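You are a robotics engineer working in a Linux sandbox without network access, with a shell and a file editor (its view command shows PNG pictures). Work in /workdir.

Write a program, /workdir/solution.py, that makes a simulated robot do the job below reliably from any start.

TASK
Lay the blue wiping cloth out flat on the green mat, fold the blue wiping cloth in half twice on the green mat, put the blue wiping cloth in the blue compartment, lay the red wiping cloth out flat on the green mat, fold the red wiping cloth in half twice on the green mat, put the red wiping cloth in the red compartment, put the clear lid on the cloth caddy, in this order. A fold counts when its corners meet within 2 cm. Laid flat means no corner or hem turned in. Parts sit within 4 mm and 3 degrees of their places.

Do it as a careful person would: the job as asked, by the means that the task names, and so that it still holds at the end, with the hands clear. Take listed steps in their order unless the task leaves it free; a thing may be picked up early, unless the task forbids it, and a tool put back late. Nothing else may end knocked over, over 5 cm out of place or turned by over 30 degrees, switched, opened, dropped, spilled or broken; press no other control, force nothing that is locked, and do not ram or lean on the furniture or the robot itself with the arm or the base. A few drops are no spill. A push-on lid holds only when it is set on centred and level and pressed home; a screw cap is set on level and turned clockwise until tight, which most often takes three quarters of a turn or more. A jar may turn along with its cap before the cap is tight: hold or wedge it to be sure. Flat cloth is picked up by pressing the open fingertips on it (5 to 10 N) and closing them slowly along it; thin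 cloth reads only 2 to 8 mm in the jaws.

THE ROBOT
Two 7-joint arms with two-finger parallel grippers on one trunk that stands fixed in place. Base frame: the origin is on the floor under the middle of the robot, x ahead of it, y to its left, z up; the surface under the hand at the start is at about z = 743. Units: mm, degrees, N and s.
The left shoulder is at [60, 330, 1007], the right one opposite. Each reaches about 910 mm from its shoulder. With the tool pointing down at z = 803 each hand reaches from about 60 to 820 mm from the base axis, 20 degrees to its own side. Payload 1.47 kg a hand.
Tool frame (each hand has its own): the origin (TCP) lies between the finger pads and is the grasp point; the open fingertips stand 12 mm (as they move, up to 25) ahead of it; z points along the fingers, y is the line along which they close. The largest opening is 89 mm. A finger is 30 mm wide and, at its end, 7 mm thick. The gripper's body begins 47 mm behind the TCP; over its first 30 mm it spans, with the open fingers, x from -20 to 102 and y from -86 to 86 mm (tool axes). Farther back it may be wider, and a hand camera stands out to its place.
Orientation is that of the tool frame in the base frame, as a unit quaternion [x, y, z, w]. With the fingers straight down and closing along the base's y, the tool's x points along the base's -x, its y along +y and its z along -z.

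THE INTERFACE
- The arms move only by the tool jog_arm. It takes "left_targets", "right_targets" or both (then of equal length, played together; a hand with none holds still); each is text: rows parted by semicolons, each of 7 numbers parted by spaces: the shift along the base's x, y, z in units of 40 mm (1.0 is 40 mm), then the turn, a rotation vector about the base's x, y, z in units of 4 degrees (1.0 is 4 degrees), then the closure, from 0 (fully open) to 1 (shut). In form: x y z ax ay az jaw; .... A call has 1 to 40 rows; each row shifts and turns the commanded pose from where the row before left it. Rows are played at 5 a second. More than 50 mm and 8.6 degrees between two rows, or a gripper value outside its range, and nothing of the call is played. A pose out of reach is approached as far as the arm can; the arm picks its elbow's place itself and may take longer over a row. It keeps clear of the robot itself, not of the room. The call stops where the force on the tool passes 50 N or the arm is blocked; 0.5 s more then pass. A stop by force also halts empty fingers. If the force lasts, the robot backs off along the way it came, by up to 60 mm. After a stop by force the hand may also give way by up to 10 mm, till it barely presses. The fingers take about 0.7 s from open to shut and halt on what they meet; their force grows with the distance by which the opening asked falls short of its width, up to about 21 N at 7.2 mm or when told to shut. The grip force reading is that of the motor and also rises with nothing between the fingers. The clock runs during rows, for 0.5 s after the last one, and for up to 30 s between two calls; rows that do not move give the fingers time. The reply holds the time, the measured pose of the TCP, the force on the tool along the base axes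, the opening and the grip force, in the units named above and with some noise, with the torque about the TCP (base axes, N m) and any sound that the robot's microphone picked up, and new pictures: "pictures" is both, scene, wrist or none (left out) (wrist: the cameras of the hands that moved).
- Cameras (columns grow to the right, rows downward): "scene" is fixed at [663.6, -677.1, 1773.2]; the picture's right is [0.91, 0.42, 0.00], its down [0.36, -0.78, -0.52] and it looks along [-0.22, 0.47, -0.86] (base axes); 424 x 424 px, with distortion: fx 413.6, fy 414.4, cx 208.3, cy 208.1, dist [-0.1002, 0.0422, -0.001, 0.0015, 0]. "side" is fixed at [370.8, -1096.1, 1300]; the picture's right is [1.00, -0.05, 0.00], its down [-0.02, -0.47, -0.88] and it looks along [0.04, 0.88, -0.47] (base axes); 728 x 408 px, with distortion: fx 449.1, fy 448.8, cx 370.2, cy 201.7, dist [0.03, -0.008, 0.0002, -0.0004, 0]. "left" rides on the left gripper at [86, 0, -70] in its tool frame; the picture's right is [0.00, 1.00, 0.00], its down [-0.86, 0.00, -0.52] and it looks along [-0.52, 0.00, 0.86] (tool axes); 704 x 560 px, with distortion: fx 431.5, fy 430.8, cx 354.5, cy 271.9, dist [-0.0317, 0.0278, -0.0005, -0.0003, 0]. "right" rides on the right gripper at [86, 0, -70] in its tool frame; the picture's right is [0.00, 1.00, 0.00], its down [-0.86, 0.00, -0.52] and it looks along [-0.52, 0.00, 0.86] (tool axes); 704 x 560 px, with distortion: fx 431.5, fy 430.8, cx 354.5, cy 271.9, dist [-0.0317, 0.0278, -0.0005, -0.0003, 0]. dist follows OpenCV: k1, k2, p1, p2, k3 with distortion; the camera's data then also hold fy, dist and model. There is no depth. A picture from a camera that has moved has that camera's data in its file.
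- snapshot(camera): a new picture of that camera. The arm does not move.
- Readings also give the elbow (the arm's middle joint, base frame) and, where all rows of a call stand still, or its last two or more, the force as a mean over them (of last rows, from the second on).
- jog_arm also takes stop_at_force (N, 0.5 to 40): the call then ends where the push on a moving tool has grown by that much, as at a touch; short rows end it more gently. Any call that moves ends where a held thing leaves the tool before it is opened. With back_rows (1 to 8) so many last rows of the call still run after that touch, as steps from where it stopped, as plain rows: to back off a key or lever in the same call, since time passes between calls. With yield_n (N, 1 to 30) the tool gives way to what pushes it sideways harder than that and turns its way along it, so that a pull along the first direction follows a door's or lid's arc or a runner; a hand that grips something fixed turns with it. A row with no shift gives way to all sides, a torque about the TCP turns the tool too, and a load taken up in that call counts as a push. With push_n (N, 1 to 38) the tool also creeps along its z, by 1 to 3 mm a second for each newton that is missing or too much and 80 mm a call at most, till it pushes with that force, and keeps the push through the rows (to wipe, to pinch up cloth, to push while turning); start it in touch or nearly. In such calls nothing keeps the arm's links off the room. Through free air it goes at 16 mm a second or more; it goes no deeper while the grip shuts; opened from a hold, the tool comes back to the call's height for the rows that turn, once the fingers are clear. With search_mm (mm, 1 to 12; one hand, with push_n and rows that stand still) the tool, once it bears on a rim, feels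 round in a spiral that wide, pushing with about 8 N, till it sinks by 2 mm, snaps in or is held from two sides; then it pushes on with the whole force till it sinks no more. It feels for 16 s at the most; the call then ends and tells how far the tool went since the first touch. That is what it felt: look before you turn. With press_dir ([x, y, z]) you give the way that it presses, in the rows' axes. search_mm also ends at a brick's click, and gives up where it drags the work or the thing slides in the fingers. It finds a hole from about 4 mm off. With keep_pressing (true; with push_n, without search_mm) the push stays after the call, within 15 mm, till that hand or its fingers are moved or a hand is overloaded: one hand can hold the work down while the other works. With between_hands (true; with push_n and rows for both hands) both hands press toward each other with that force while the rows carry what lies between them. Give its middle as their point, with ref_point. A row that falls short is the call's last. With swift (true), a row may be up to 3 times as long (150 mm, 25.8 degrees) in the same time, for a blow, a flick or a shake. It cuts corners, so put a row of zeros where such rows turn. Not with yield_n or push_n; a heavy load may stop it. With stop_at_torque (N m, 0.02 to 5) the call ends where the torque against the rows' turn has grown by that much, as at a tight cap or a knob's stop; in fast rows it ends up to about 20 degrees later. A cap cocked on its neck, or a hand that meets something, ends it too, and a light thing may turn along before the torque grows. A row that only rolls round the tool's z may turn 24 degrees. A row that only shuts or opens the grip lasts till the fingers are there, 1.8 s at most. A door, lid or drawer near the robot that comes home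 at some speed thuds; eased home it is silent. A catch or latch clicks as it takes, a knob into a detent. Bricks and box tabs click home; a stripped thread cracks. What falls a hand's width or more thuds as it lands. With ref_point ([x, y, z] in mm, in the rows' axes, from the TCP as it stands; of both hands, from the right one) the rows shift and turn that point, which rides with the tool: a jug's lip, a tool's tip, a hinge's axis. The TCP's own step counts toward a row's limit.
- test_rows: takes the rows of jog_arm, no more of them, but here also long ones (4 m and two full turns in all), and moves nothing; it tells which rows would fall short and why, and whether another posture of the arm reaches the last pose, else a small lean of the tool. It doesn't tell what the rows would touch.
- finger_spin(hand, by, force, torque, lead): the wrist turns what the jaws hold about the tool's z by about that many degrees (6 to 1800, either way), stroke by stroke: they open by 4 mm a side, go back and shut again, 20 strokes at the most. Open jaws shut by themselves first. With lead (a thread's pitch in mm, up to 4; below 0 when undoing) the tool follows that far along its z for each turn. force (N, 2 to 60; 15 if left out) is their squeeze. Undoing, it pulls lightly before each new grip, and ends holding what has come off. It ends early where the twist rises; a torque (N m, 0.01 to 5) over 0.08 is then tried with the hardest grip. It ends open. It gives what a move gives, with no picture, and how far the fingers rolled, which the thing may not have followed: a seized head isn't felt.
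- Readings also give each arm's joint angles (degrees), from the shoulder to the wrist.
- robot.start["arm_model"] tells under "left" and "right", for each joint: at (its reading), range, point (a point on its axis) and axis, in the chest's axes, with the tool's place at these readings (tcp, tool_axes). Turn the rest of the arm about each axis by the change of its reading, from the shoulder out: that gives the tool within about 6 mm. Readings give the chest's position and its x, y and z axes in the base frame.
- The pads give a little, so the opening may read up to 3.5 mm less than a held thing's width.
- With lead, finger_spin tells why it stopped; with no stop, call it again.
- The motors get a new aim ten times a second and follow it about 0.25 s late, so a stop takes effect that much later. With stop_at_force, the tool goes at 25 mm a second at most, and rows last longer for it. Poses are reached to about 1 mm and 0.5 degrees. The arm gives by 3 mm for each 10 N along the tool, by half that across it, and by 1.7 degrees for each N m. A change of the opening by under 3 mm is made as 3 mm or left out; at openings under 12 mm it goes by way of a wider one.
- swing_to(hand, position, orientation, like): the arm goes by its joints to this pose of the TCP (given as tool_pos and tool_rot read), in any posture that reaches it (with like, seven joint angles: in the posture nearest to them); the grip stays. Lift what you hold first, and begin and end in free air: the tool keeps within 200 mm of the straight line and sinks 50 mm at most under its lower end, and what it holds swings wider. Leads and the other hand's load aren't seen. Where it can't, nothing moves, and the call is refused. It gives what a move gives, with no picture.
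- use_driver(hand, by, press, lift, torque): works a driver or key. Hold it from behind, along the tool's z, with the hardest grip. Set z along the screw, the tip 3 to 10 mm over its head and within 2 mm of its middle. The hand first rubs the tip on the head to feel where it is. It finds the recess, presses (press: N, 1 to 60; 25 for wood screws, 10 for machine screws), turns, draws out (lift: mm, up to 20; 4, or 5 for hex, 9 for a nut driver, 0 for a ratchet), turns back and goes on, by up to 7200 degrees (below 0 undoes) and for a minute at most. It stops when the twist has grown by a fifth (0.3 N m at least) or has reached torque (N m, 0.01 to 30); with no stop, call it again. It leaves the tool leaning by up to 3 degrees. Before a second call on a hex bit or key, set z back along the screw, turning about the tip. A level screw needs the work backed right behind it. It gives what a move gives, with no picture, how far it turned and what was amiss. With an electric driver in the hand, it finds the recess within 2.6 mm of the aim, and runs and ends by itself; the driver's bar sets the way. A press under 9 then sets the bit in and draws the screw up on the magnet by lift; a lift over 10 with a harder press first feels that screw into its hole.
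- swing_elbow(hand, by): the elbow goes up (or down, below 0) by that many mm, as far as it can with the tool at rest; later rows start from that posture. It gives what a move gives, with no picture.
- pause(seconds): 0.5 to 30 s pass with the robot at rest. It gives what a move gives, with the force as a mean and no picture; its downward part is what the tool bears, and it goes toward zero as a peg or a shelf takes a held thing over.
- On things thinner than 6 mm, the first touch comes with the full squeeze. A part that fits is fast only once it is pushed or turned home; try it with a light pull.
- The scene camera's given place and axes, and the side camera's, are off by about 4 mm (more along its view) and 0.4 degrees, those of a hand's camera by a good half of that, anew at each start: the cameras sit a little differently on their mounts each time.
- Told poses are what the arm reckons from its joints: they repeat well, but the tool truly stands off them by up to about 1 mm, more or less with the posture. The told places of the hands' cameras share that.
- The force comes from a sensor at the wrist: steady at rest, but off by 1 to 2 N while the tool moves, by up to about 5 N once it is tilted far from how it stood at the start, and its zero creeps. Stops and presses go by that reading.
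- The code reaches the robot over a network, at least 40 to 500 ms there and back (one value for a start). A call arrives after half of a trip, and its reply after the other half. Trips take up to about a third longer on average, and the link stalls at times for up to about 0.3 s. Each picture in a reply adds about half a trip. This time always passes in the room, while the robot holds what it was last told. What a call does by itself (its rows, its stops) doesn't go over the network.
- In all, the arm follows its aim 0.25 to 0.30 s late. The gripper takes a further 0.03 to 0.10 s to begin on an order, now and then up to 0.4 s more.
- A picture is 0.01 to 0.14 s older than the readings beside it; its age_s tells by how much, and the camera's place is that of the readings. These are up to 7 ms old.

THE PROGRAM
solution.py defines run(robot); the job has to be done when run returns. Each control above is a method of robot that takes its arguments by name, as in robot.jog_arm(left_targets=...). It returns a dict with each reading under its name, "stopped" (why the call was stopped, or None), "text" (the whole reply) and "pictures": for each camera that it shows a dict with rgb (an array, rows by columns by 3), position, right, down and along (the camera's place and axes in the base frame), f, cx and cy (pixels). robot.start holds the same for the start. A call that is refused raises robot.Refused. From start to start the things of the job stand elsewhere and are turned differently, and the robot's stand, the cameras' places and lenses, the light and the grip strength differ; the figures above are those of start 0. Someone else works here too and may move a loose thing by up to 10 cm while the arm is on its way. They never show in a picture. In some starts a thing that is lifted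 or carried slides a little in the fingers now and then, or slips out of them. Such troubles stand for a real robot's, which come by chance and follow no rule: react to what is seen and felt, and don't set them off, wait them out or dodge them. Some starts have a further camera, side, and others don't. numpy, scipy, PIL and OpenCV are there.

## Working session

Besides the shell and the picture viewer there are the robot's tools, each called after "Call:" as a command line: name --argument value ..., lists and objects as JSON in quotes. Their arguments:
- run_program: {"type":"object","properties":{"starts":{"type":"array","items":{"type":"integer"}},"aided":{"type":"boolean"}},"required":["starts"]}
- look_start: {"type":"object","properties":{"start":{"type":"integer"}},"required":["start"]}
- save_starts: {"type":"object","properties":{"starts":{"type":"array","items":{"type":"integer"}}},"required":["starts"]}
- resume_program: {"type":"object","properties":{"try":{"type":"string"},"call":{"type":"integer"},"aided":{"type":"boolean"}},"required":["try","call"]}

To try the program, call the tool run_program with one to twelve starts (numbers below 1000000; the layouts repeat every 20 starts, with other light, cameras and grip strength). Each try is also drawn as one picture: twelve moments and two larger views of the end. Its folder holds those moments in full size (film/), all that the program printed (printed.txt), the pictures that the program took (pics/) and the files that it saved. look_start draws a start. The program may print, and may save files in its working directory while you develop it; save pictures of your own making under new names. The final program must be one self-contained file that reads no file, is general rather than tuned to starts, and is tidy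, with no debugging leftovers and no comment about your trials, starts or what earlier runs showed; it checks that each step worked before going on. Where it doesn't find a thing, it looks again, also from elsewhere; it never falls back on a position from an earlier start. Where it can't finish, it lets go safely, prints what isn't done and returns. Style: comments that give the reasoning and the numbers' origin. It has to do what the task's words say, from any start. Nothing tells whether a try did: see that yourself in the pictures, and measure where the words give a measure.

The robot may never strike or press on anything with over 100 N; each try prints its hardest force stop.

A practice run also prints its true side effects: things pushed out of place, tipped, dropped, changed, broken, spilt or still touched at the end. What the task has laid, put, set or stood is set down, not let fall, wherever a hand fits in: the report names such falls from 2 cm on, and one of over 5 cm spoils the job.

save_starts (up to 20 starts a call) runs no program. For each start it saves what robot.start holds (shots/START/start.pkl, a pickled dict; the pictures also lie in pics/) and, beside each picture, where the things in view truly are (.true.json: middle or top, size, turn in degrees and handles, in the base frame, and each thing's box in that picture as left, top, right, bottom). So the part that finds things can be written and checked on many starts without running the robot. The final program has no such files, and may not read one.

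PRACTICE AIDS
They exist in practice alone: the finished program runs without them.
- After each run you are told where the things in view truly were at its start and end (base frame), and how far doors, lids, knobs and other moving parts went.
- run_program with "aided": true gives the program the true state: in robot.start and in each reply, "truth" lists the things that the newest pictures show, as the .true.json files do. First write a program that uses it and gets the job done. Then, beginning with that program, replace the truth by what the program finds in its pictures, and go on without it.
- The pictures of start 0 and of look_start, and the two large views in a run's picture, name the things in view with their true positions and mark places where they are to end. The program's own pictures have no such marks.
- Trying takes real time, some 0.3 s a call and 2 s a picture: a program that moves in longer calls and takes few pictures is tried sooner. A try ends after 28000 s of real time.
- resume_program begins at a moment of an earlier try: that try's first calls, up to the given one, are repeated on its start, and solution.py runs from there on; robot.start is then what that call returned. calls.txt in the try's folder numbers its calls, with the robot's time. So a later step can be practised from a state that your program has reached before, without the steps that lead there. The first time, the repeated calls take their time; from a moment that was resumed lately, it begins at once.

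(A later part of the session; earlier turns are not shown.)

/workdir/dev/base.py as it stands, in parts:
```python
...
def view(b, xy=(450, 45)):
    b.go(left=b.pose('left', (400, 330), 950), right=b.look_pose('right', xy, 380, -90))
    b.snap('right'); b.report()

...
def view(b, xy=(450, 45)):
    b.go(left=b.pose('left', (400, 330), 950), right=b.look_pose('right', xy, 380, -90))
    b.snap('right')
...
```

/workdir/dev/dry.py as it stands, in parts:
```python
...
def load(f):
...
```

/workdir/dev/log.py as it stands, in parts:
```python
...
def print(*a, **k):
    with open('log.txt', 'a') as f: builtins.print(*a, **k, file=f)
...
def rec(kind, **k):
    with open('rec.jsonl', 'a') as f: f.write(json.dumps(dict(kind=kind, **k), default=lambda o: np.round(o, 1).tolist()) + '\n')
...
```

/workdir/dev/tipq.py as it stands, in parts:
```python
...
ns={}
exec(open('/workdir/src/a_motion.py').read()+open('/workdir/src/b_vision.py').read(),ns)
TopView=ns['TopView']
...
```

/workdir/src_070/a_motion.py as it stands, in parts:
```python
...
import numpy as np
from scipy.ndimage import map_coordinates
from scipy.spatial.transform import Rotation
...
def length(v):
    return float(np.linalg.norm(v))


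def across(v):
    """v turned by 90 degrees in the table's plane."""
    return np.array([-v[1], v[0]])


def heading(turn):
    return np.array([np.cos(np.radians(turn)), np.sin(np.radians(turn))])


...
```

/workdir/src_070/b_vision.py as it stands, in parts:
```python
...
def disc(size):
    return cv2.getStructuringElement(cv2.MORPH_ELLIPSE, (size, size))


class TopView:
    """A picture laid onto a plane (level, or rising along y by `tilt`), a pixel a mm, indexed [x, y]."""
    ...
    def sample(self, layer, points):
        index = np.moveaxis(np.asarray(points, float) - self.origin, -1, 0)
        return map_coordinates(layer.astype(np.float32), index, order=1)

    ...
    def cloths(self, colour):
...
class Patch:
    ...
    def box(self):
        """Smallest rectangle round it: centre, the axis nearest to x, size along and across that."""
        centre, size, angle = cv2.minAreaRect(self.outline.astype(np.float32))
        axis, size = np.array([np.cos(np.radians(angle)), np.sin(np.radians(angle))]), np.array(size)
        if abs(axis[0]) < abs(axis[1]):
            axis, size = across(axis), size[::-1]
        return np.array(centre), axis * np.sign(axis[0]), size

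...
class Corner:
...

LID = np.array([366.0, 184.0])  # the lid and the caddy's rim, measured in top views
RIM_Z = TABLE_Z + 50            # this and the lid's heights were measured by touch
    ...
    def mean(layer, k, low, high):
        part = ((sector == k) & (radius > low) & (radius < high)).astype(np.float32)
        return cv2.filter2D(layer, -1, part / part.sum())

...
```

```bash
cd /workdir; cat > /tmp/f2.py <<'E'
import json,glob,numpy as np,itertools,collections
c=collections.Counter()
rows=[]
for f in sorted(glob.glob('runs/*/rec.jsonl')):
    for l in open(f):
        r=json.loads(l); c[f[5:8],r['kind']]+=1
        if r['kind']=='f2' and r.get('before',{}).get('k') and r.get('after',{}).get('k') and f[5:8]>='053':
            b,a=np.array(r['before']['k']),np.array(r['after']['k'])
            o=np.argsort(-b[:,1]); L=sorted(o[:2],key=lambda i:b[i,2]); R=sorted(o[2:],key=lambda i:b[i,2])
            l1,l2=L; l4,l3=R
            V=r['V']
            sp=max(np.linalg.norm(p-q) for p,q in itertools.combinations(a,2))
            B=(a[l1]+a[l2])/2
            i=lambda v:' '.join('%3.0f'%x for x in v)
            print(f[5:-10].ljust(12),r['pic'],'| left lo-up',i(b[l1]-b[l2]),'| right lo-up',i(b[l4]-b[l3]),'| B mv',i(B-(b[l1]+b[l2])/2),'| 1-2',i(a[l1]-a[l2]),'| 3-B',i(a[l3]-B),'| 4-3',i(a[l4]-a[l3]),'| %3.0f'%sp,r['v'])
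print(sorted(c.items()))
E
python3 /tmp/f2.py
```

```text
053_start1   31 | left lo-up   1   6  -2 | right lo-up   2  -1  -3 | B mv  27 -52   4 | 1-2  19  21  -9 | 3-B -26 -30  -4 | 4-3   9   4   9 |  54 tail=30 lean=30
053_start12  18 | left lo-up   5   6   0 | right lo-up   0 -11  -9 | B mv  44 -40  -2 | 1-2 -22 -22  -3 | 3-B  -9 -54  -0 | 4-3   1 -11  -1 |  78 tail=30 lean=15
053_start16  12 | left lo-up  -3   0  -3 | right lo-up  -2   0  -2 | B mv   8 -52  -0 | 1-2   0   5  -2 | 3-B  23 -14  -1 | 4-3 -15  14   0 |  29 tail=30 lean=15
053_start18  12 | left lo-up   0   7  -2 | right lo-up   2  -2  -3 | B mv   4 -64   2 | 1-2   3  13  -3 | 3-B   8 -10  -4 | 4-3  -3  16   1 |  19 tail=60 lean=15
053_start19  12 | left lo-up   7  12 -11 | right lo-up  -2   7   0 | B mv  56 -34   2 | 1-2  51  36  -5 | 3-B -44 -29  -2 | 4-3  44  15  -5 |  83 tail=30 lean=30
053_start19  31 | left lo-up   7   0  -4 | right lo-up -10 -12  -3 | B mv  26 -47   1 | 1-2  12   6  -4 | 3-B  13 -30  -1 | 4-3  -7  29  -2 |  34 tail=30 lean=30
053_start25  11 | left lo-up   4  -2  -1 | right lo-up   1  -2  -1 | B mv  16 -62   2 | 1-2   8  13  -2 | 3-B  10 -14  -2 | 4-3  -6  18   0 |  22 tail=30 lean=30
053_start7   14 | left lo-up  -7   3  -3 | right lo-up  -7 -12 -11 | B mv  -8 -74  -0 | 1-2  37  36   0 | 3-B  34 -31  -1 | 4-3 -18  48   0 |  54 tail=30 lean=30
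055_start10  18 | left lo-up   5 -11  -2 | right lo-up   4  -4  -7 | B mv   2 -83   0 | 1-2   6  -1   0 | 3-B   3 -12  -1 | 4-3  14  37   7 |  40 lean=30 zb=9 up=0 w=58
055_start2   16 | left lo-up  -9  -5  -1 | right lo-up  10   4  -1 | B mv   8 -70   5 | 1-2  -7  -8  -1 | 3-B -18 -18  -4 | 4-3  13  16  -1 |  31 lean=30 zb=14 up=12 w=58
055_start3   13 | left lo-up   4  -2  -4 | right lo-up   1  -5  -1 | B mv  34 -61   1 | 1-2  -6   2  -6 | 3-B -39 -65  -2 | 4-3   5  36  -1 |  77 lean=10 zb=14 up=0 w=50
070_start21  12 | left lo-up   2   5  -2 | right lo-up   5   2  -2 | B mv   1  10   0 | 1-2   0   4  -3 | 3-B  -2  -3  10 | 4-3   3 -20   3 |  29 over=3 inset=19 anchor=10
070_start21  26 | left lo-up  12   4  -2 | right lo-up -22   2   0 | B mv   5  10  -1 | 1-2  14   3  -2 | 3-B 107 -152  13 | 4-3 -109 153 -11 | 190 over=3 inset=30 anchor=16
070_start23  25 | left lo-up  -2  -4  -2 | right lo-up   5  -6  -4 | B mv  -8   6   0 | 1-2  -2  -5  -2 | 3-B   0  -0  14 | 4-3   2 -15   3 |  24 over=8 inset=19 anchor=10
070_start29  12 | left lo-up   9  -2  -1 | right lo-up   4  -4  -1 | B mv   0   8   0 | 1-2   7  -2  -2 | 3-B  -4  -1  10 | 4-3   0 -12  -5 |  16 over=3 inset=19 anchor=10
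070_start31  27 | left lo-up   2   3 -10 | right lo-up   3  -5  -4 | B mv  -9   4  -4 | 1-2   0   2  -2 | 3-B  -2  -4  13 | 4-3  16 -50  -1 |  58 over=8 inset=19 anchor=10
070_start32  17 | left lo-up  -4   9   0 | right lo-up   4   1  -2 | B mv -10   2   0 | 1-2  -7  14   0 | 3-B   6  -2  20 | 4-3  52 -88  -6 | 115 over=3 inset=19 anchor=10
070_start34  33 | left lo-up   8  14  -5 | right lo-up   5  10   0 | B mv  -3  -1  -3 | 1-2   8  12   1 | 3-B   3   9  18 | 4-3  -2 -21  -4 |  25 over=8 inset=30 anchor=10
070_start36  20 | left lo-up   6   3  -1 | right lo-up  12  -2  -2 | B mv   5   6   0 | 1-2   4   2  -2 | 3-B  -7  -9  16 | 4-3  11 -13  -9 |  24 over=3 inset=30 anchor=16
070_start36  34 | left lo-up   0  -2  -2 | right lo-up   9  -6  -5 | B mv   4   4  -0 | 1-2  -1  -1  -1 | 3-B  -8  -2  10 | 4-3   5  -8   2 |  16 over=8 inset=19 anchor=16
070_start37  12 | left lo-up   3   2  -4 | right lo-up   1   1  -1 | B mv   5   8   0 | 1-2   1   1  -4 | 3-B  -6  -8  13 | 4-3  -1  -7   2 |  24 over=3 inset=30 anchor=16
070_start38  20 | left lo-up   3   3  -2 | right lo-up   8   1  -1 | B mv   1  11   0 | 1-2   3   3  -2 | 3-B  -4 -14  25 | 4-3   6  -4 -11 |  31 over=3 inset=30 anchor=10
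[(('027', 'f1'), 19), (('027', 'f2'), 6), (('027', 'hem'), 70), (('027', 'relay'), 5), (('027', 'stow'), 4), (('028', 'f1'), 11), (('028', 'f2'), 4), (('028', 'f2lay'), 12), (('028', 'hem'), 51), (('028', 'relay'), 8), (('028', 'stow'), 1), (('053', 'f1'), 14), (('053', 'f2'), 8), (('053', 'hem'), 80), (('053', 'neat'), 4), (('053', 'stow'), 2), (('053', 'unfurl'), 72), (('055', 'f1'), 5), (('055', 'f2'), 3), (('055', 'hem'), 13), (('055', 'shear'), 2), (('055', 'stow'), 2), (('055', 'unfurl'), 80), (('070', 'f1'), 18), (('070', 'f2'), 11), (('070', 'hem'), 77), (('070', 'stow'), 9), (('070', 'unfurl'), 49)]
```

```bash
cd /workdir; cat dev/x14.py; for r in 069 071 072 073; do echo == $r; cat runs/${r}_start17/log.txt | cut -c1-220; done; grep -h -A4 ">> fold_second" runs/070_start{21,23,29,37,38,36}/log.txt | cut -c1-200
```

```text
def run(robot):
    job, arms, hands = begin(robot, error=E17); variant()
    near = 'right' if job.mat[1] > 20 else 'left'
    def after(name, pics):
        f = getattr(hands, name)
        def g(*a, **k):
            r = f(*a, **k)
            peek(arms, name, pics) if pics else say(arms, name, _tips(arms_of(arms)))
            return r
        setattr(hands, name, g)
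    after('scoop', [near]); after('turn_over', []); after('drop_end', []); after('iron', [near]); after('check_holds', [])
    try:
        strip = job.find_cloth('blue'); say(arms, 'strip', ints(strip.square()))
        place = job.fold_second(strip)
        packet = top(job, 'end', xy=place)
        if V.get('stow', 1) and spread(arms) < 30:
            centre, axis, _ = job.find_compartment('blue'); job.carry_in(packet, centre, axis); top(job, 'in', xy=centre)
    except Exception: fail()
== 069
clock 13:50:21
VARIANT deep=47, spress=10, lean=35, land=8, reach=-4, hold=6
147s pic 1 right 388,-51,6 385,-51,1 384,222,1 384,221,3 0.5
     seen sides [134, 275, 137, 269] cut 5 dent 3 skew -4 area 0.479 at [454, 87] +0
147s strip [[384, 222], [521, 225], [523, -49], [386, -51]] 388,-51,6 385,-51,1 384,222,1 384,221,3 0.5
147s >> fold_second 388,-51,6 385,-51,1 384,222,1 384,221,3 0.5
     scoop [array([ 1.4, -0.4]), array([ 2.2, -0. ])] [11.2, 3.1]
167s scoop l(504,-2,13)w11.2 r(404,-3,15)w3.1 386,-5,20 386,-5,11 385,221,1 385,220,3 0.42
    F [[0, 0, 0], [0, 0, 0]]
167s check_holds l(504,-2,13)w11.2 r(404,-3,15)w3.1 386,-5,20 386,-5,11 385,221,1 385,220,3 0.42
171s turn_over l(502,181,14)w11.2 r(402,179,14)w3.1 384,180,19 384,176,12 382,218,1 382,217,3 0.25
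    F [[-1, 0, 0], [0, 0, 1]]
171s check_holds l(502,181,14)w11.2 r(402,179,14)w3.1 384,180,19 384,176,12 382,218,1 382,217,3 0.25
173s drop_end  382,209,24 379,200,18 382,219,1 382,218,3 0.25
    F [[-1, 0, 3], [0, 0, 4]]
178s check_holds  379,222,2 379,204,17 381,218,1 381,218,1 0.26
179s iron  378,218,17 378,206,13 380,218,1 380,217,3 0.26
186s pic 2 right 378,218,17 378,206,13 380,218,1 380,217,3 0.26
186s end SPREAD 17 [[0, 1, -2], [0, -12, -4]] 378,218,17 378,206,13 380,218,1 380,217,3 0.26
189s pic 3 right 378,218,17 378,206,13 380,218,1 380,217,3 0.26
189s >> carry_in 378,218,17 378,206,13 380,218,1 380,217,3 0.26
     scoop [array([ 3.7, -0.2])] [3.7]
203s scoop r(449,127,13)w3.7 374,221,18 374,208,14 374,221,1 375,220,3 0.22
                                               ~~~~~~~~~~~~~~~~^^^^^^^^
  File "solution.py", line 1278, in take_packet
    raise Trouble("the fingers hold only a part of the packet")
<run_path>.Trouble: the fingers hold only a part of the packet
== 071
clock 15:22:18
VARIANT rows=2, over=8
147s pic 1 right 388,-51,6 385,-51,1 384,222,1 384,221,3 0.5
     seen sides [134, 275, 137, 269] cut 5 dent 3 skew -4 area 0.479 at [454, 87] +0
147s strip [[384, 222], [521, 225], [523, -49], [386, -51]] 388,-51,6 385,-51,1 384,222,1 384,221,3 0.5
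147s >> fold_second 388,-51,6 385,-51,1 384,222,1 384,221,3 0.5
     scoop [array([ 1.1, -0.3]), array([2.5, 0.1])] [9.2, 3.7]
164s scoop l(504,-2,14)w9.2 r(404,-3,15)w3.7 387,-6,20 386,-6,11 390,218,1 390,217,3 0.42
164s check_holds l(504,-2,14)w9.2 r(404,-3,15)w3.7 387,-6,20 386,-6,11 390,218,1 390,217,3 0.42
168s turn_over l(502,185,13)w9.2 r(402,183,15)w3.7 385,184,20 383,179,12 388,216,1 388,215,3 0.24
168s check_holds l(502,185,13)w9.2 r(402,183,15)w3.7 385,184,20 383,179,12 388,216,1 388,215,3 0.24
171s drop_end  381,190,22 385,194,19 388,216,1 388,216,3 0.24
176s iron  378,221,13 381,209,15 384,214,1 384,213,3 0.27
182s pic 2 right 378,221,13 381,209,15 384,214,1 384,213,3 0.27
182s end SPREAD 15 [[-3, 12, -2], [0, 1, -2]] 378,221,13 381,209,15 384,214,1 384,213,3 0.27
186s pic 3 right 378,221,13 381,209,15 384,214,1 384,213,3 0.27
186s >> carry_in 378,221,13 381,209,15 384,214,1 384,213,3 0.27
     scoop [array([ 3.1, -0.3])] [4.1]
200s scoop r(449,140,12)w4.1 403,241,14 402,230,14 405,232,1 405,232,3 0.2
204s check_holds r(394,-65,128)w4.1 354,-62,21 347,-54,33 369,-67,3 367,-69,19 0.09
208s check_holds r(394,-240,11)w4.1 350,-142,13 347,-146,14 363,-129,2 360,-144,4 0.21
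211s pic 4 right 350,-141,13 347,-145,14 363,-129,2 360,-144,4 0.25
211s in SPREAD 26 [[3, 15, -2], [3, 4, -1]] 350,-141,13 347,-145,14 363,-129,2 360,-144,4 0.25
== 072
clock 15:33:25
VARIANT over=8, sdeep=62, sp=10, flip=1
147s pic 1 right 388,-51,6 385,-51,1 384,222,1 384,221,3 0.5
     seen sides [134, 275, 137, 269] cut 5 dent 3 skew -4 area 0.479 at [454, 87] +0
147s strip [[384, 222], [521, 225], [523, -49], [386, -51]] 388,-51,6 385,-51,1 384,222,1 384,221,3 0.5
147s >> fold_second 388,-51,6 385,-51,1 384,222,1 384,221,3 0.5
     scoop [array([ 1.5, -0.1]), array([ 2.3, -0.3])] [11.2, 3.1]
168s scoop l(502,-2,16)w11.2 r(405,-3,10)w3.1 387,-6,18 385,-6,11 387,222,1 387,221,3 0.43
168s check_holds l(502,-2,16)w11.2 r(405,-3,10)w3.1 387,-6,18 385,-6,11 387,222,1 387,221,3 0.43
172s turn_over l(500,184,16)w5.1 r(403,184,11)w3.1 385,185,17 383,182,10 387,226,1 387,225,3 0.26
172s check_holds l(500,184,16)w5.1 r(403,184,11)w3.1 385,185,17 383,182,10 387,226,1 387,225,3 0.26
175s drop_end  386,208,24 382,196,22 385,224,1 385,224,3 0.27
181s iron  382,222,17 380,205,18 384,223,1 384,222,3 0.27
187s pic 2 right 382,222,17 380,205,18 384,223,1 384,222,3 0.27
187s end SPREAD 25 [[0, 1, -2], [2, 17, -1]] 382,222,17 380,205,18 384,223,1 384,222,3 0.27
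190s pic 3 right 382,222,17 380,205,18 384,223,1 384,222,3 0.27
190s >> carry_in 382,222,17 380,205,18 384,223,1 384,222,3 0.27
     scoop [array([ 3.4, -0.3])] [10.5]
202s scoop r(452,152,11)w10.5 381,227,17 379,210,18 382,228,1 382,228,3 0.19
208s check_holds r(396,-351,115)w10.5 335,-338,30 331,-334,48 337,-362,27 337,-356,29 0.08
212s check_holds r(396,-186,11)w9.9 334,-262,2 329,-238,2 332,-267,4 331,-262,3 0.17
216s pic 4 right 334,-262,2 329,-238,2 333,-266,5 331,-262,4 0.26
216s in SPREAD 28 [[-5, 24, 0], [-2, 4, -1]] 334,-262,2 329,-238,2 333,-266,5 331,-262,4 0.26
== 073
clock 15:42:58
VARIANT over=8, sdeep=62, sp=10, flip=0
147s pic 1 right 388,-51,6 385,-51,1 384,222,1 384,221,3 0.5
     seen sides [135, 275, 137, 269] cut 5 dent 4 skew -5 area 0.480 at [454, 87] +0
147s strip [[384, 222], [522, 225], [523, -49], [387, -51]] 388,-51,6 385,-51,1 384,222,1 384,221,3 0.5
147s >> fold_second 388,-51,6 385,-51,1 384,222,1 384,221,3 0.5
     scoop [array([ 1.2, -0.4]), array([ 2.3, -0.1])] [10.9, 3.1]
166s scoop l(503,-2,16)w10.9 r(405,-3,10)w3.1 387,-6,18 385,-5,11 386,221,1 386,220,3 0.42
166s check_holds l(503,-2,16)w10.9 r(405,-3,10)w3.1 387,-6,18 385,-6,11 386,221,1 386,220,3 0.42
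170s turn_over l(501,186,15)w4.8 r(403,184,12)w3.1 385,185,18 383,182,11 385,222,1 385,221,3 0.26
170s check_holds l(501,186,15)w4.8 r(403,184,12)w3.1 385,185,18 383,182,11 385,222,1 385,221,3 0.26
172s drop_end  385,213,22 383,196,22 384,222,1 384,221,3 0.26
179s iron  384,236,13 381,218,17 384,230,1 384,232,3 0.26
186s pic 2 right 384,236,13 381,218,17 384,230,1 384,232,3 0.26
186s end SPREAD 20 [[0, -2, -2], [3, 18, -4]] 384,236,13 381,218,17 384,230,1 384,232,3 0.26
189s pic 3 right 384,236,13 381,218,17 384,230,1 384,232,3 0.26
189s >> carry_in 384,236,13 381,218,17 384,230,1 384,232,3 0.26
     scoop [array([ 2.8, -0.3])] [4.4]
202s scoop r(449,157,10)w4.4 383,239,13 382,222,17 384,235,1 383,237,3 0.18
206s check_holds r(394,-65,115)w4.4 329,-53,31 325,-48,51 334,-75,25 326,-67,33 0.08
210s check_holds r(394,-226,10)w4.4 327,-148,15 325,-164,19 327,-147,2 324,-151,4 0.18
214s pic 4 right 328,-149,15 325,-168,19 327,-147,2 324,-151,4 0.23
214s in SPREAD 27 [[3, 4, -2], [3, 19, -4]] 328,-149,15 325,-168,19 327,-147,2 324,-151,4 0.23
146s >> fold_second 381,-98,4 382,173,3 384,178,1 386,-96,2 0.5
     scoop [array([ 1.7, -0.4]), array([1.5, 0.2])] [4.5, 10.2]
180s pic 12 right 382,183,13 384,184,4 384,188,1 385,163,16 0.26
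     seen sides [141, 140, 141, 142] cut 3 dent 2 skew -1 area 0.253 at [450, 116] -0
R f2 over=3 inset=19 anchor=10 29 [[0, 8, -8], [0, 4, -4], [-2, 4, 4], [1, -16, 8]]
--
402s >> fold_second 381,-98,1 403,-100,1 399,176,2 387,172,4 0.5
     scoop [array([1.8, 0. ]), array([1.1, 0. ])] [12.5, 2.9]
434s pic 26 right 396,185,4 505,32,15 405,186,1 391,183,3 0.27
     seen sides [137, 123, 153, 137] cut 14 dent 12 skew -7 area 0.274 at [464, 115] -2
R f2 over=3 inset=30 anchor=16 190 [[-19, 40, -5], [-33, 36, -3], [-28, 38, -2], [81, -114, 9]]
--
361s >> fold_second 379,89,3 377,85,1 379,-187,1 374,-181,5 0.51
     scoop [array([3.2, 1.2]), array([0.8, 0.1])] [4.4, 2.0]
393s pic 25 right 371,96,3 369,91,1 372,78,19 370,93,16 0.26
     seen sides [139, 136, 145, 144] cut 5 dent 3 skew -5 area 0.255 at [444, 36] +8
R f2 over=8 inset=19 anchor=10 24 [[-2, 2, -9], [0, 6, -7], [0, 4, 6], [2, -12, 9]]
--
596s >> fold_second 375,-189,3 381,-184,1 384,91,1 378,84,1 0.48
     scoop [array([-0. , -1.2]), array([0.8, 0.3])] [3.2, 10.4]
SHORT {'left': ([395, 54, 757, -1, -17, 35, 0], [389, -70, 830, 0, -17, 27, 0], [-113, -8, 171, 141, 58, 0, -174]), 'right': ([501, 53, 755, -181, -17, -35, 0], [497, -61, 831, -180, -17, -29, 0], [13
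                ~~~~~^^^^^^^^^^^^^^^^^^^^^
  File "solution.py", line 241, in move
--
142s >> fold_second 379,129,2 385,-139,2 389,-143,1 388,127,1 0.5
     scoop [array([2.4, 0.2]), array([ 0.9, -0. ])] [10.4, 4.3]
174s pic 12 right 380,137,3 379,135,12 379,123,7 387,135,1 0.26
     seen sides [145, 142, 143, 144] cut 5 dent 3 skew -3 area 0.264 at [450, 73] +1
R f2 over=3 inset=19 anchor=10 16 [[6, 2, -5], [-1, 4, -3], [-2, -10, 1], [-2, 2, 6]]
--
441s >> fold_second 382,133,1 384,-138,5 382,-138,4 392,135,1 0.51
     scoop [array([ 2.5, -0.9]), array([1.2, 0.6])] [4.3, 6.8]
SHORT {'left': ([407, 94, 758, -1, -21, 35, 0], [408, -32, 820, -1, -21, 24, 0], [-119, -8, 174, 144, 53, -4, -175]), 'right': ([497, 93, 754, -181, -21, -35, 0], [499, -18, 830, -182, -20, -29, 0], [
                ~~~~~^^^^^^^^^^^^^^^^^^^^^
  File "solution.py", line 241, in move
--
140s >> fold_second 382,225,5 385,-48,3 386,-47,2 385,227,1 0.5
     scoop [array([ 1.3, -0.3]), array([ 2.3, -0.4])] [12.2, 4.2]
174s pic 12 right 388,233,5 383,225,16 382,218,18 389,234,1 0.25
     seen sides [146, 143, 146, 140] cut 6 dent 4 skew 0 area 0.260 at [450, 164] -1
R f2 over=3 inset=30 anchor=16 24 [[4, 6, -9], [2, 6, -5], [-2, -2, 6], [-4, -10, 8]]
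--
286s >> fold_second 377,126,3 385,-147,2 393,-146,1 380,129,1 0.51
     scoop [array([ 2.4, -0.5]), array([0.8, 0.6])] [4.4, 4.4]
316s pic 20 right 378,137,3 375,125,27 381,121,16 381,140,1 0.27
     seen sides [148, 139, 141, 137] cut 7 dent 5 skew -3 area 0.259 at [448, 74] +4
R f2 over=3 inset=30 anchor=10 31 [[2, 9, -11], [-1, 6, -9], [2, -10, 4], [-4, -6, 15]]
--
270s >> fold_second 379,218,2 381,-47,4 393,-49,2 385,221,1 0.5
     scoop [array([ 0.9, -0.8]), array([ 2.3, -0.1])] [4.0, 3.2]
304s pic 20 right 385,225,3 380,217,18 391,204,9 389,227,1 0.28
     seen sides [146, 138, 142, 136] cut 7 dent 5 skew -2 area 0.255 at [452, 158] +1
R f2 over=3 inset=30 anchor=16 24 [[3, 9, -7], [-1, 7, -5], [5, -14, 1], [-6, -1, 10]]
--
490s >> fold_second 384,223,4 384,221,2 387,-52,1 378,-46,6 0.5
     scoop [array([ 0.9, -0.7]), array([2. , 0.3])] [10.4, 4.4]
527s pic 34 right 389,227,3 388,226,2 386,217,15 381,225,13 0.27
     seen sides [146, 141, 142, 140] cut 5 dent 3 skew -2 area 0.259 at [455, 161] +2
R f2 over=8 inset=19 anchor=16 16 [[2, 2, -6], [3, 3, -5], [-5, 1, 5], [0, -7, 7]]
```

```bash
cd /workdir; cat dev/show.py; R=100 python3 dev/show.py 4 400 runs/070_start21/k_12.pkl runs/070_start23/k_25.pkl runs/070_start29/k_12.pkl runs/070_start34/k_33.pkl runs/070_start36/k_20.pkl runs/070_start36/k_34.pkl runs/070_start37/k_12.pkl runs/070_start38/k_20.pkl runs/070_start31/k_27.pkl runs/070_start32/k_17.pkl runs/071_start17/k_02.pkl runs/072_start17/k_02.pkl
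```

```text
import sys, pickle, glob, os
exec(''.join(open(f).read() for f in sorted(glob.glob('/workdir/src/*.py'))))
ims = []; sz = int(sys.argv[2]); R = int(os.environ.get('R', 230))
for f in sys.argv[3:]:
    shot, t, tips, col, _ = pickle.load(open(f, 'rb'))
    if shot['along'][2] > -0.8:
        im = cv2.resize(shot['rgb'][:, 72:632, ::-1], (sz, sz), interpolation=cv2.INTER_AREA)
    else:
        c = shot['position'][:2] + shot['along'][:2] * (743 - shot['position'][2]) / shot['along'][2]
        v = TopView(shot, c); Ps = v.cloths(col)
        P = min(Ps, key=lambda p: length(p.centre - c)) if Ps else None
        if P is not None: c = (P.outline.min(0) + P.outline.max(0)) / 2
        v = TopView(shot, c, (R, R)); Ps = v.cloths(col)
        im = v.rgb[:, :, ::-1].copy(); im[v.seen == 0] //= 3
        px = lambda p: (int(round(p[1] - v.origin[1])), int(round(p[0] - v.origin[0])))
        if t and 'own_corners' in t:
            for k in t['own_corners']: cv2.circle(im, px(k), 7, (0, 255, 255), 1)
        if Ps and not os.environ.get('PLAIN'):
            P = min(Ps, key=lambda p: length(p.centre - c))
            for k in P.corners(): cv2.putText(im, '%.1f' % k.doubt, px(k.place - 22 * k.inward + [4, -12]), 0, 0.6, (0, 0, 0), 2)
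        g = f.replace('k_', 'p_')
        if os.path.exists(g):
            for h, (xy, yaw, *_) in pickle.load(open(g, 'rb')).items():
                r = np.array([np.cos(np.radians(yaw)), np.sin(np.radians(yaw))])
                for s in (1, -1): cv2.line(im, px(xy + s * 21 * across(r) - 15 * r), px(xy + s * 21 * across(r) + 15 * r), (255, 0, 255), 3)
        im = cv2.resize(im, (sz, sz), interpolation=cv2.INTER_AREA)
    cv2.putText(im, f.split('/')[-2].replace('_start', ' s') + ' ' + f[-6:-4] + (' %.2f' % t['lies_open'] if t and 'lies_open' in t else ''), (4, 14), 0, 0.45, (0, 255, 255), 1)
    ims.append(im)
cols = int(sys.argv[1])
while len(ims) % cols: ims.append(np.zeros_like(ims[0]))
cv2.imwrite('/workdir/t.png', np.vstack([np.hstack(ims[i:i + cols]) for i in range(0, len(ims), cols)]))
```

View /workdir/t.png

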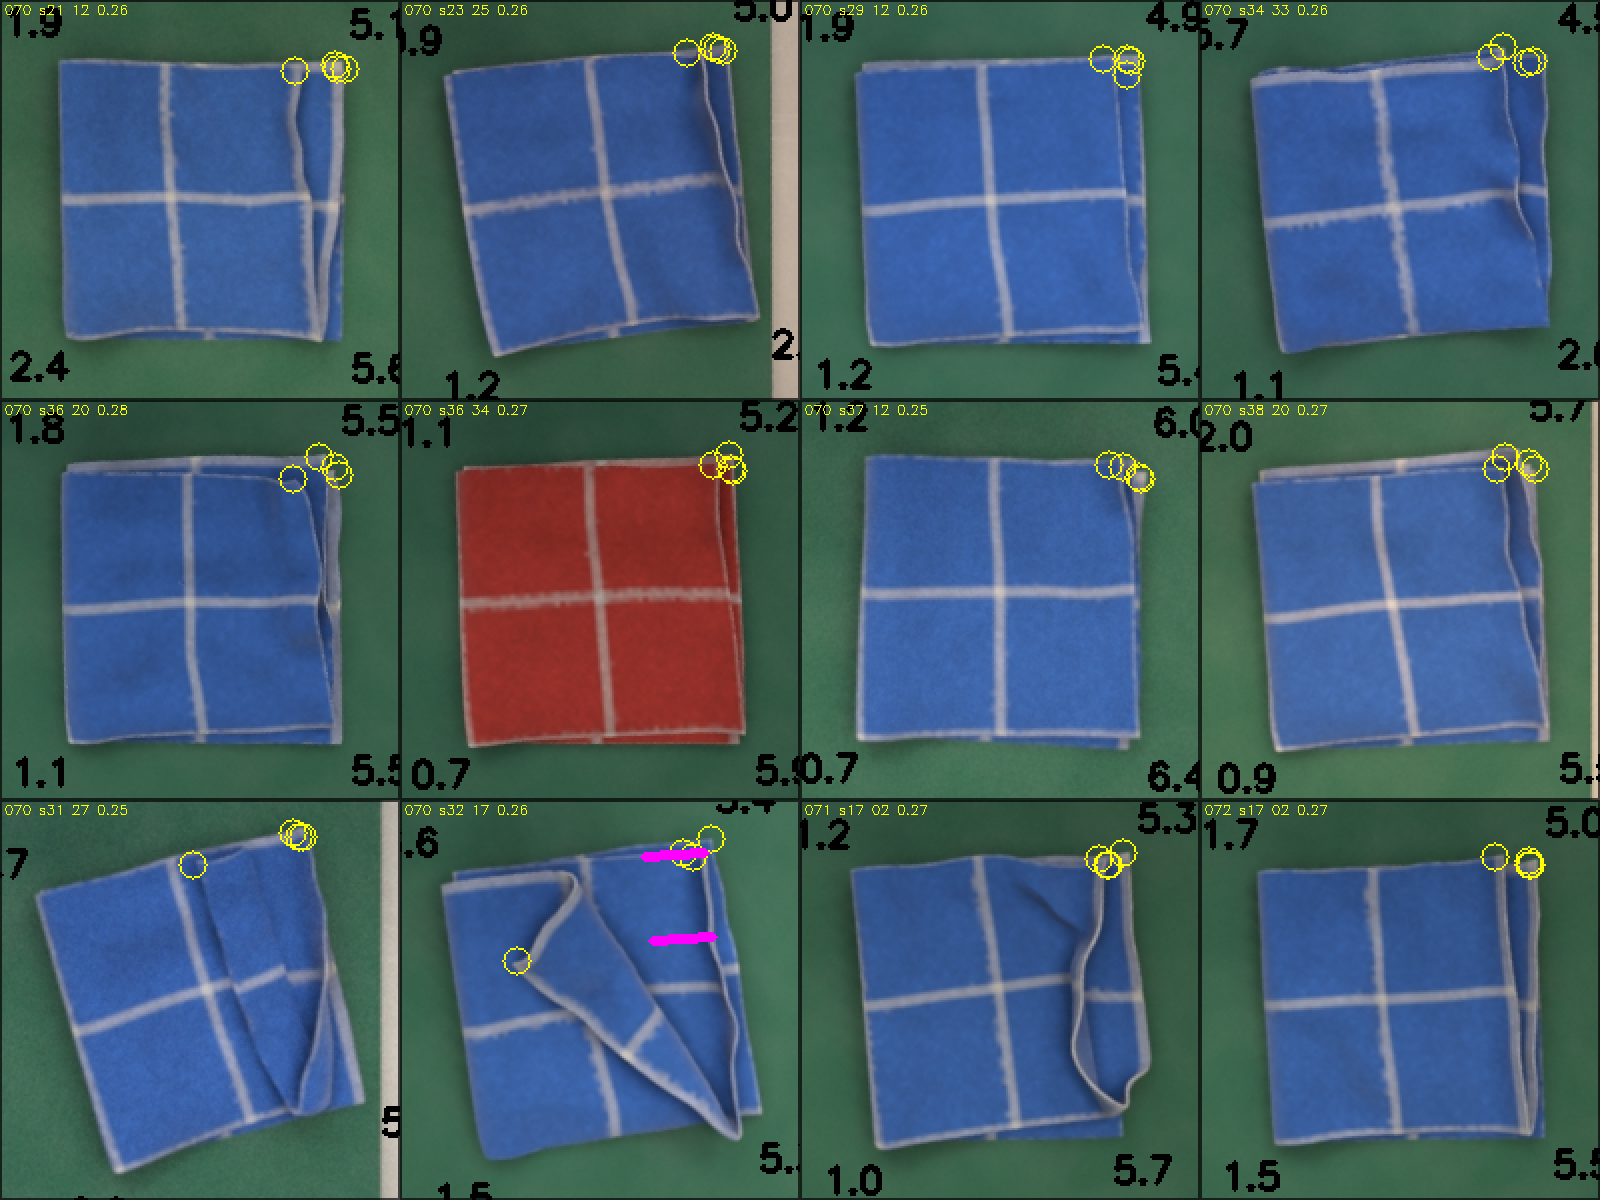

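```bash
cd /workdir; cat > dev/showin.py <<'E'
import sys, pickle, glob, os
exec(''.join(open(f).read() for f in sorted(glob.glob('/workdir/src/*.py'))))
ims=[]; sz=int(sys.argv[2]); R=125
for f in sys.argv[3:]:
    shot,t,tips,col,_=pickle.load(open(f,'rb'))
    c=shot['position'][:2]+shot['along'][:2]*(743-shot['position'][2])/shot['along'][2]
    c=c-0.09*330*heading(-150)
    v=TopView(shot,c,(R,R)); im=v.rgb[:,:,::-1].copy(); im[v.seen==0]//=3
    im=cv2.resize(im,(sz,sz),interpolation=cv2.INTER_CUBIC)
    px=lambda p:(int((p[1]-v.origin[1])*sz/2/R),int((p[0]-v.origin[0])*sz/2/R))
    sp=0
    if t and 'own_corners' in t:
        k=np.array(t['own_corners'],float); sp=max(length(a-b) for a in k for b in k)
        for q in k: cv2.circle(im,px(q),3,(0,255,255),1)
    cv2.putText(im,f.split('/')[-2].replace('_start',' s')+' '+f[-6:-4]+' %.0f'%sp,(4,14),0,0.5,(0,255,255),1); ims.append(im)
cols=int(sys.argv[1])
while len(ims)%cols: ims.append(np.zeros_like(ims[0]))
cv2.imwrite('/workdir/t.png',np.vstack([np.hstack(ims[i:i+cols]) for i in range(0,len(ims),cols)]))
E
cd runs; python3 ../dev/showin.py 4 400 070_start37/k_14.pkl 070_start34/k_35.pkl 070_start36/k_36.pkl 055_start10/k_21.pkl 071_start17/k_04.pkl 072_start17/k_04.pkl 073_start17/k_04.pkl 070_start21/k_14.pkl 070_start38/k_22.pkl 070_start23/k_27.pkl 070_start31/k_29.pkl 070_start36/k_22.pkl
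```

```text
(no output)
```

View /workdir/t.png

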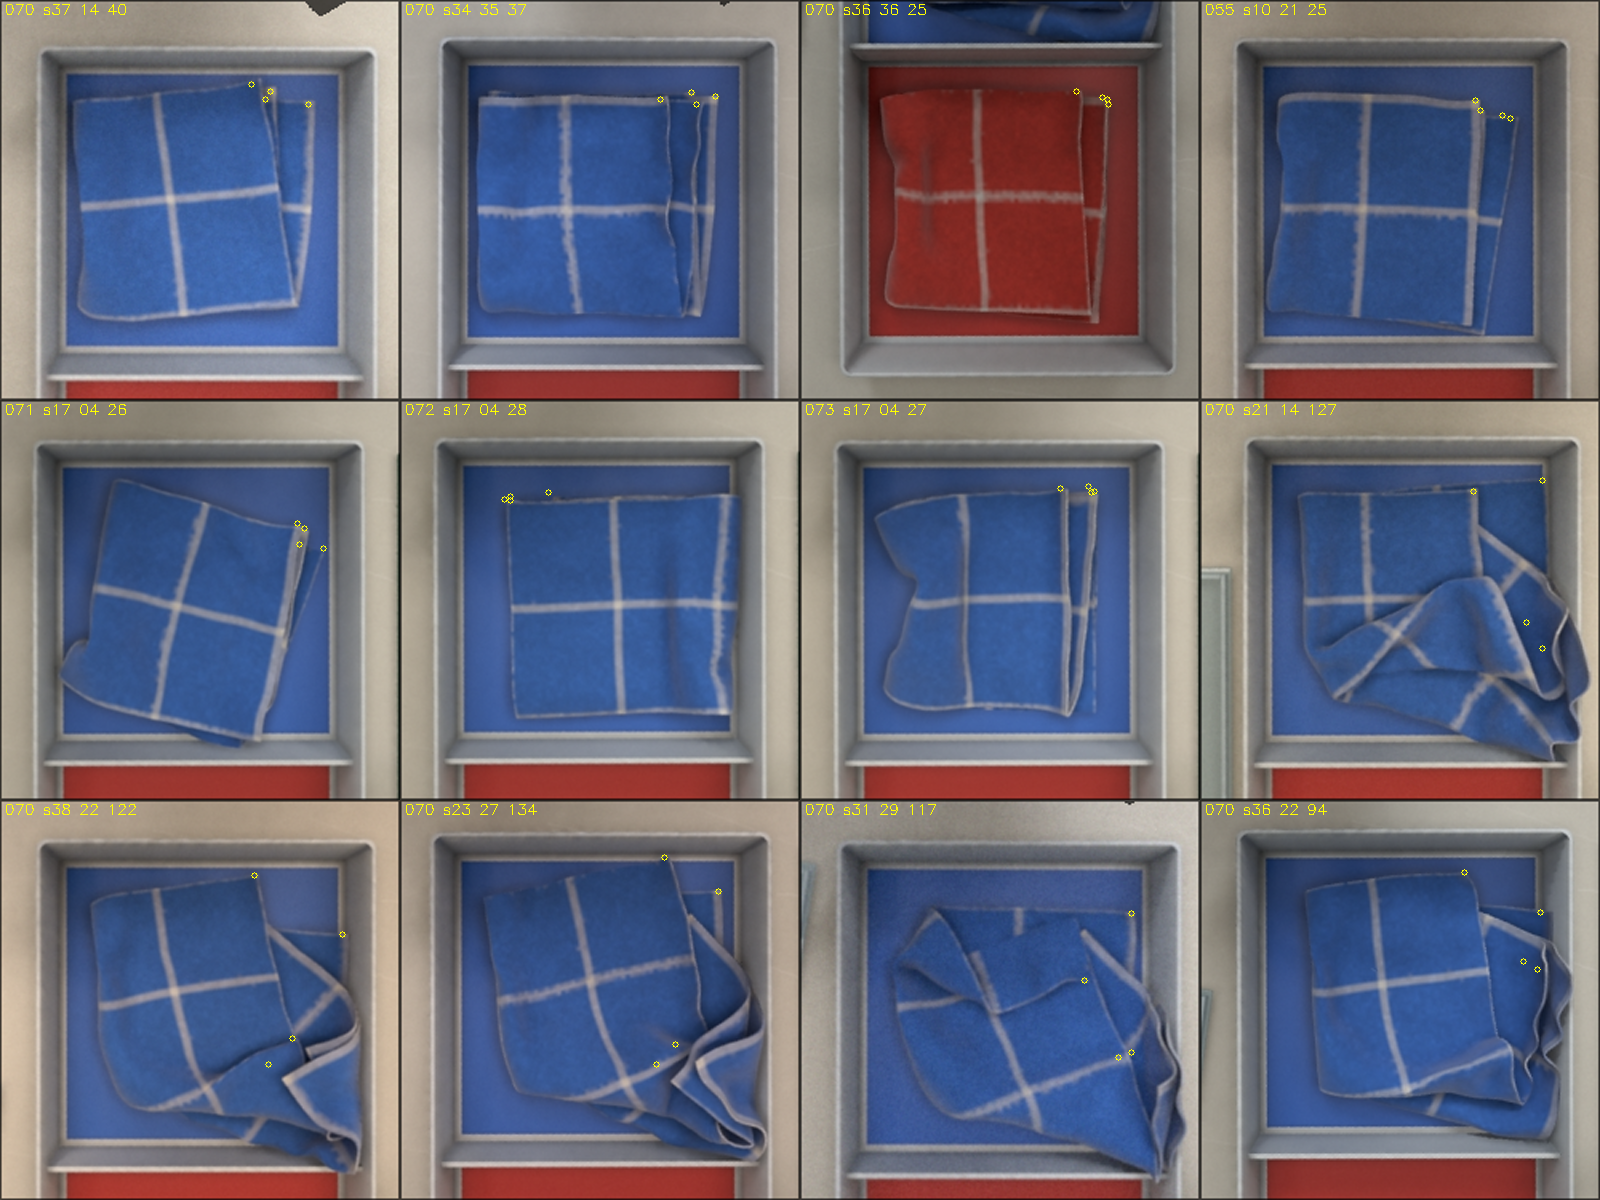

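```bash
cd /workdir; cp -r src src_073; python3 - <<'E'
p='src/b_vision.py'; s=open(p).read()
new='''def stripe_cross(view, near, way):
    """Middle and axis (about along `way`) of the cross of stripes on a packet's top layer, or None."""
    run, aside, best = np.arange(-44.0, 45.0, 4.0), np.arange(-34.0, 34.5), (0.04, None)
    for turn in range(-24, 25, 2):
        axis = heading(turn)[0] * way + heading(turn)[1] * across(way)
        stripes = maximum_filter(view.stripes, 3)
        arms = [np.quantile(view.sample(stripes, near + aside[:, None, None] * a + run[:, None] * across(a)), 0.25, axis=1)
                for a in (axis, across(axis))]
        arms = [np.convolve(arm, np.ones(5) / 5, "same") for arm in arms]
        middle = near + aside[arms[0].argmax()] * axis + aside[arms[1].argmax()] * across(axis)
        best = max(best, (np.sqrt(arms[0].max() * arms[1].max()), (middle, axis)), key=lambda b: b[0])
    return best[1]


def loose_gap(view, near, way, room):
    """How far apart the layers of a packet end, toward `way`, at its own corners; `room` masks where they may.

    Each end shows as a fine line, pale or dark, between the top layer's stripe and the background.
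    """
    cross = stripe_cross(view, near, way)
    if cross is None:
        return np.inf
    (middle, axis), light = cross, np.log(view.rgb.astype(np.float32)[..., :].min(2) + view.rgb.mean(2) + 16)
    deep, run = np.arange(9.0, 125.0), np.arange(-13.0, 13.5)
    lines = np.zeros(len(deep))
    for slant in np.linspace(-0.36, 0.36, 9):
        points = middle + (deep[:, None] + slant * run)[..., None] * axis + (run + 42)[:, None] * across(axis)
        crease = view.sample(light, points) - (view.sample(light, points + 2.5 * axis) + view.sample(light, points - 2.5 * axis)) / 2
        lines = np.maximum(lines, abs(np.median(crease * view.sample(room, points), 1)))
    return deep, lines


LID = np.array('''
s=s.replace('LID = np.array(',new,1); open(p,'w').write(s)
p='src/a_motion.py'; s=open(p).read(); s=s.replace('import map_coordinates','import map_coordinates, maximum_filter'); open(p,'w').write(s)
E
cat > /tmp/g.py <<'E'
import sys,pickle,glob,os,time
exec(''.join(open(f).read() for f in sorted(glob.glob('/workdir/src/*.py'))))
mat='070_start21/k_12 070_start23/k_25 070_start29/k_12 070_start34/k_33 070_start36/k_20 070_start36/k_34 070_start37/k_12 070_start38/k_20 070_start31/k_27 070_start32/k_17 070_start21/k_26 071_start17/k_02 072_start17/k_02 073_start17/k_02 069_start17/k_02'.split()
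ins='070_start37/k_14 070_start34/k_35 070_start36/k_36 055_start10/k_21 071_start17/k_04 073_start17/k_04 070_start21/k_14 070_start38/k_22 070_start23/k_27 070_start31/k_29 070_start36/k_22'.split()
for f in mat+ins:
    shot,t,tips,col,tr=pickle.load(open('/workdir/runs/%s.pkl'%f,'rb'))
    c=shot['position'][:2]-0.09*330*heading(-150)
    v=TopView(shot,c,(130,130))
    if f in mat:
        P=v.cloths(col)[0]; near,axis,_=P.box(); room=cv2.dilate(P.mask,disc(5))
    else:
        near=c; axis=np.array([1.,0]); room=np.zeros_like(v.seen); room[52:-52,52:-52]=1
    t0=time.time(); r=loose_gap(v,near,across(axis),room); m,a=stripe_cross(v,near,across(axis)) or (c,axis)
    k=np.array(t['own_corners'],float); k=k[np.argsort(k[:,2])]
    print(f,'true u',np.round((k[:,:2]-m)@a).astype(int).tolist(),'z',(k[:,2]-743).round().astype(int).tolist(),'%.2fs'%(time.time()-t0))
    if r is not np.inf: print('    ',''.join(' .:123456789#'[0 if x<.012 else 1 if x<.02 else 2 if x<.03 else min(12,int(x/.03)+2)] for x in r[1])[:105])
print('    ',''.join(str(i//10%10) if i%10==0 else ' ' for i in range(9,114)))
E
python3 /tmp/g.py
```

```text
070_start21/k_12 true u [89, 85, 84, 64] z [1, 4, 13, 16] 0.09s
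     ... .... : ....     ...     .      .  ..:: .::1244315#####9211111:.:114741678#77#3                       
070_start23/k_25 true u [62, 67, 64, 49] z [1, 3, 16, 19] 0.09s
      . ...  .  .... .:   .    ..  .:::.. .12111378#####91322565##591                                         
070_start29/k_12 true u [71, 74, 60, 72] z [1, 3, 7, 12] 0.09s
      .  .               .  . ..   ..                    .2318747411112498385                                 
070_start34/k_33 true u [64, 75, 58, 78] z [3, 4, 18, 22] 0.09s
     ...:...    .   .....  . .  .        .   ..  ...:12456##785:::::. :..:365##778:                           
070_start36/k_20 true u [76, 74, 53, 66] z [1, 3, 9, 18] 0.09s
     .       .       .     .. ::. .::: ::.:1: ...  . :242##2#9672643344##29                                   
070_start36/k_34 true u [70, 71, 70, 62] z [2, 3, 13, 15] 0.09s
     .    .     .  ..  ....  . ..  . .        .   .:::1566####8675##689.                                      
070_start37/k_12 true u [72, 71, 63, 56] z [1, 5, 16, 18] 0.11s
     . ...      . .  ... .    ..    .:..:.  .  .    .:.:2443##4##5##9267.                                     
070_start38/k_20 true u [79, 76, 60, 65] z [1, 3, 16, 27] 0.11s
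                            .    . .  .....       ....1444##5#963115729#97176                                 
070_start31/k_27 true u [68, 66, 11, 63] z [1, 3, 14, 15] 0.10s
     2374253.....    ..: :......::11121...:::.:  .... ..::112429#5672                                         
070_start32/k_17 true u [-60, -64, -18, -57] z [1, 1, 15, 21] 0.08s
070_start21/k_26 true u [72, 68, 70, -79] z [1, 3, 4, 15] 0.09s
     .    .         .  .. .     .       .. ..  ... ... ...114661678##3##2                                     
071_start17/k_02 true u [63, 62, 71, 58] z [1, 3, 13, 15] 0.09s
       ...:.      .  ..   ...  ......   .   .12464355##4##433363456##:#8                                      
072_start17/k_02 true u [79, 78, 78, 61] z [1, 3, 17, 18] 0.11s
          .  .   . .    .         .           ..   ..1365:59##3##2121.354245##4#9                             
073_start17/k_02 true u [74, 76, 80, 62] z [1, 3, 13, 17] 0.10s
     :            .                        ...     . :266147##6##52231562579##6#8                             
069_start17/k_02 true u [72, 71, 60, 72] z [1, 3, 13, 17] 0.10s
         ..                     .         ..  ..:::3761679#99##653558#96#2                                    
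070_start37/k_14 true u [93, 70, 66, 58] z [2, 5, 16, 16] 0.10s
      ......... .    .   .     .  ..  .. ..  . .. .. .:.12427#58#8##4841:11......11222226871451               
070_start34/k_35 true u [95, 80, 61, 82] z [6, 7, 20, 20] 0.10s
     .. .:     .    ..        . ..    .    .  ... .:::11343##485:::.:.  ..:365##9##9557885253.                
070_start36/k_36 true u [83, 82, 63, 79] z [3, 5, 16, 17] 0.10s
     . .   .     .: :: ....     . ..   . ..      .....:1483##4##111:..::4987##273 ...                         
055_start10/k_21 true u [86, 69, 72, 91] z [2, 9, 9, 13] 0.10s
     :...   . .:. :... ...   .       . :...    .. .:.... ::1365266554331882:1:1:1 ..:3535#344.::              
071_start17/k_04 true u [80, 65, 65, 61] z [2, 4, 13, 14] 0.09s
                  .        .  :          . .       :157437644453##8#83223:66:21:2                             
073_start17/k_04 true u [81, 77, 79, 60] z [2, 4, 15, 19] 0.09s
     .           .    .       .  .       .....   .::146415##8##5:::.:2561458#6783 .....        :              
070_start21/k_14 true u [112, 68, 98, 108] z [2, 10, 56, 73] 0.10s
     ......:  .     . ..  ..  .     . ..       ... .  . :23421369#3##53111:::: .. .     ..                    
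070_start38/k_22 true u [64, 110, 66, 48] z [10, 14, 34, 38] 0.09s
        ..       .   ...  ..  ... .      :..       .:..1146178132...                                          
070_start23/k_27 true u [91, 63, 27, 42] z [3, 11, 47, 53] 0.10s
     1. ..       .  .. .:   .. ..  .  ..               ...13626#244. ....            .                        
070_start31/k_29 true u [102, 59, 61, 69] z [2, 11, 72, 80] 0.10s
     111.   .   .: .1.:331:2455311121.:.:11.1:.:: .   ....   .:...1..1.   .  .... ..  . ..                    
070_start36/k_22 true u [60, 105, 89, 98] z [4, 24, 46, 59] 0.09s
     :.    ..               .  ......:. .  .             :251663321:....                                      
      1         2         3         4         5         6         7         8         9         0         1   
```

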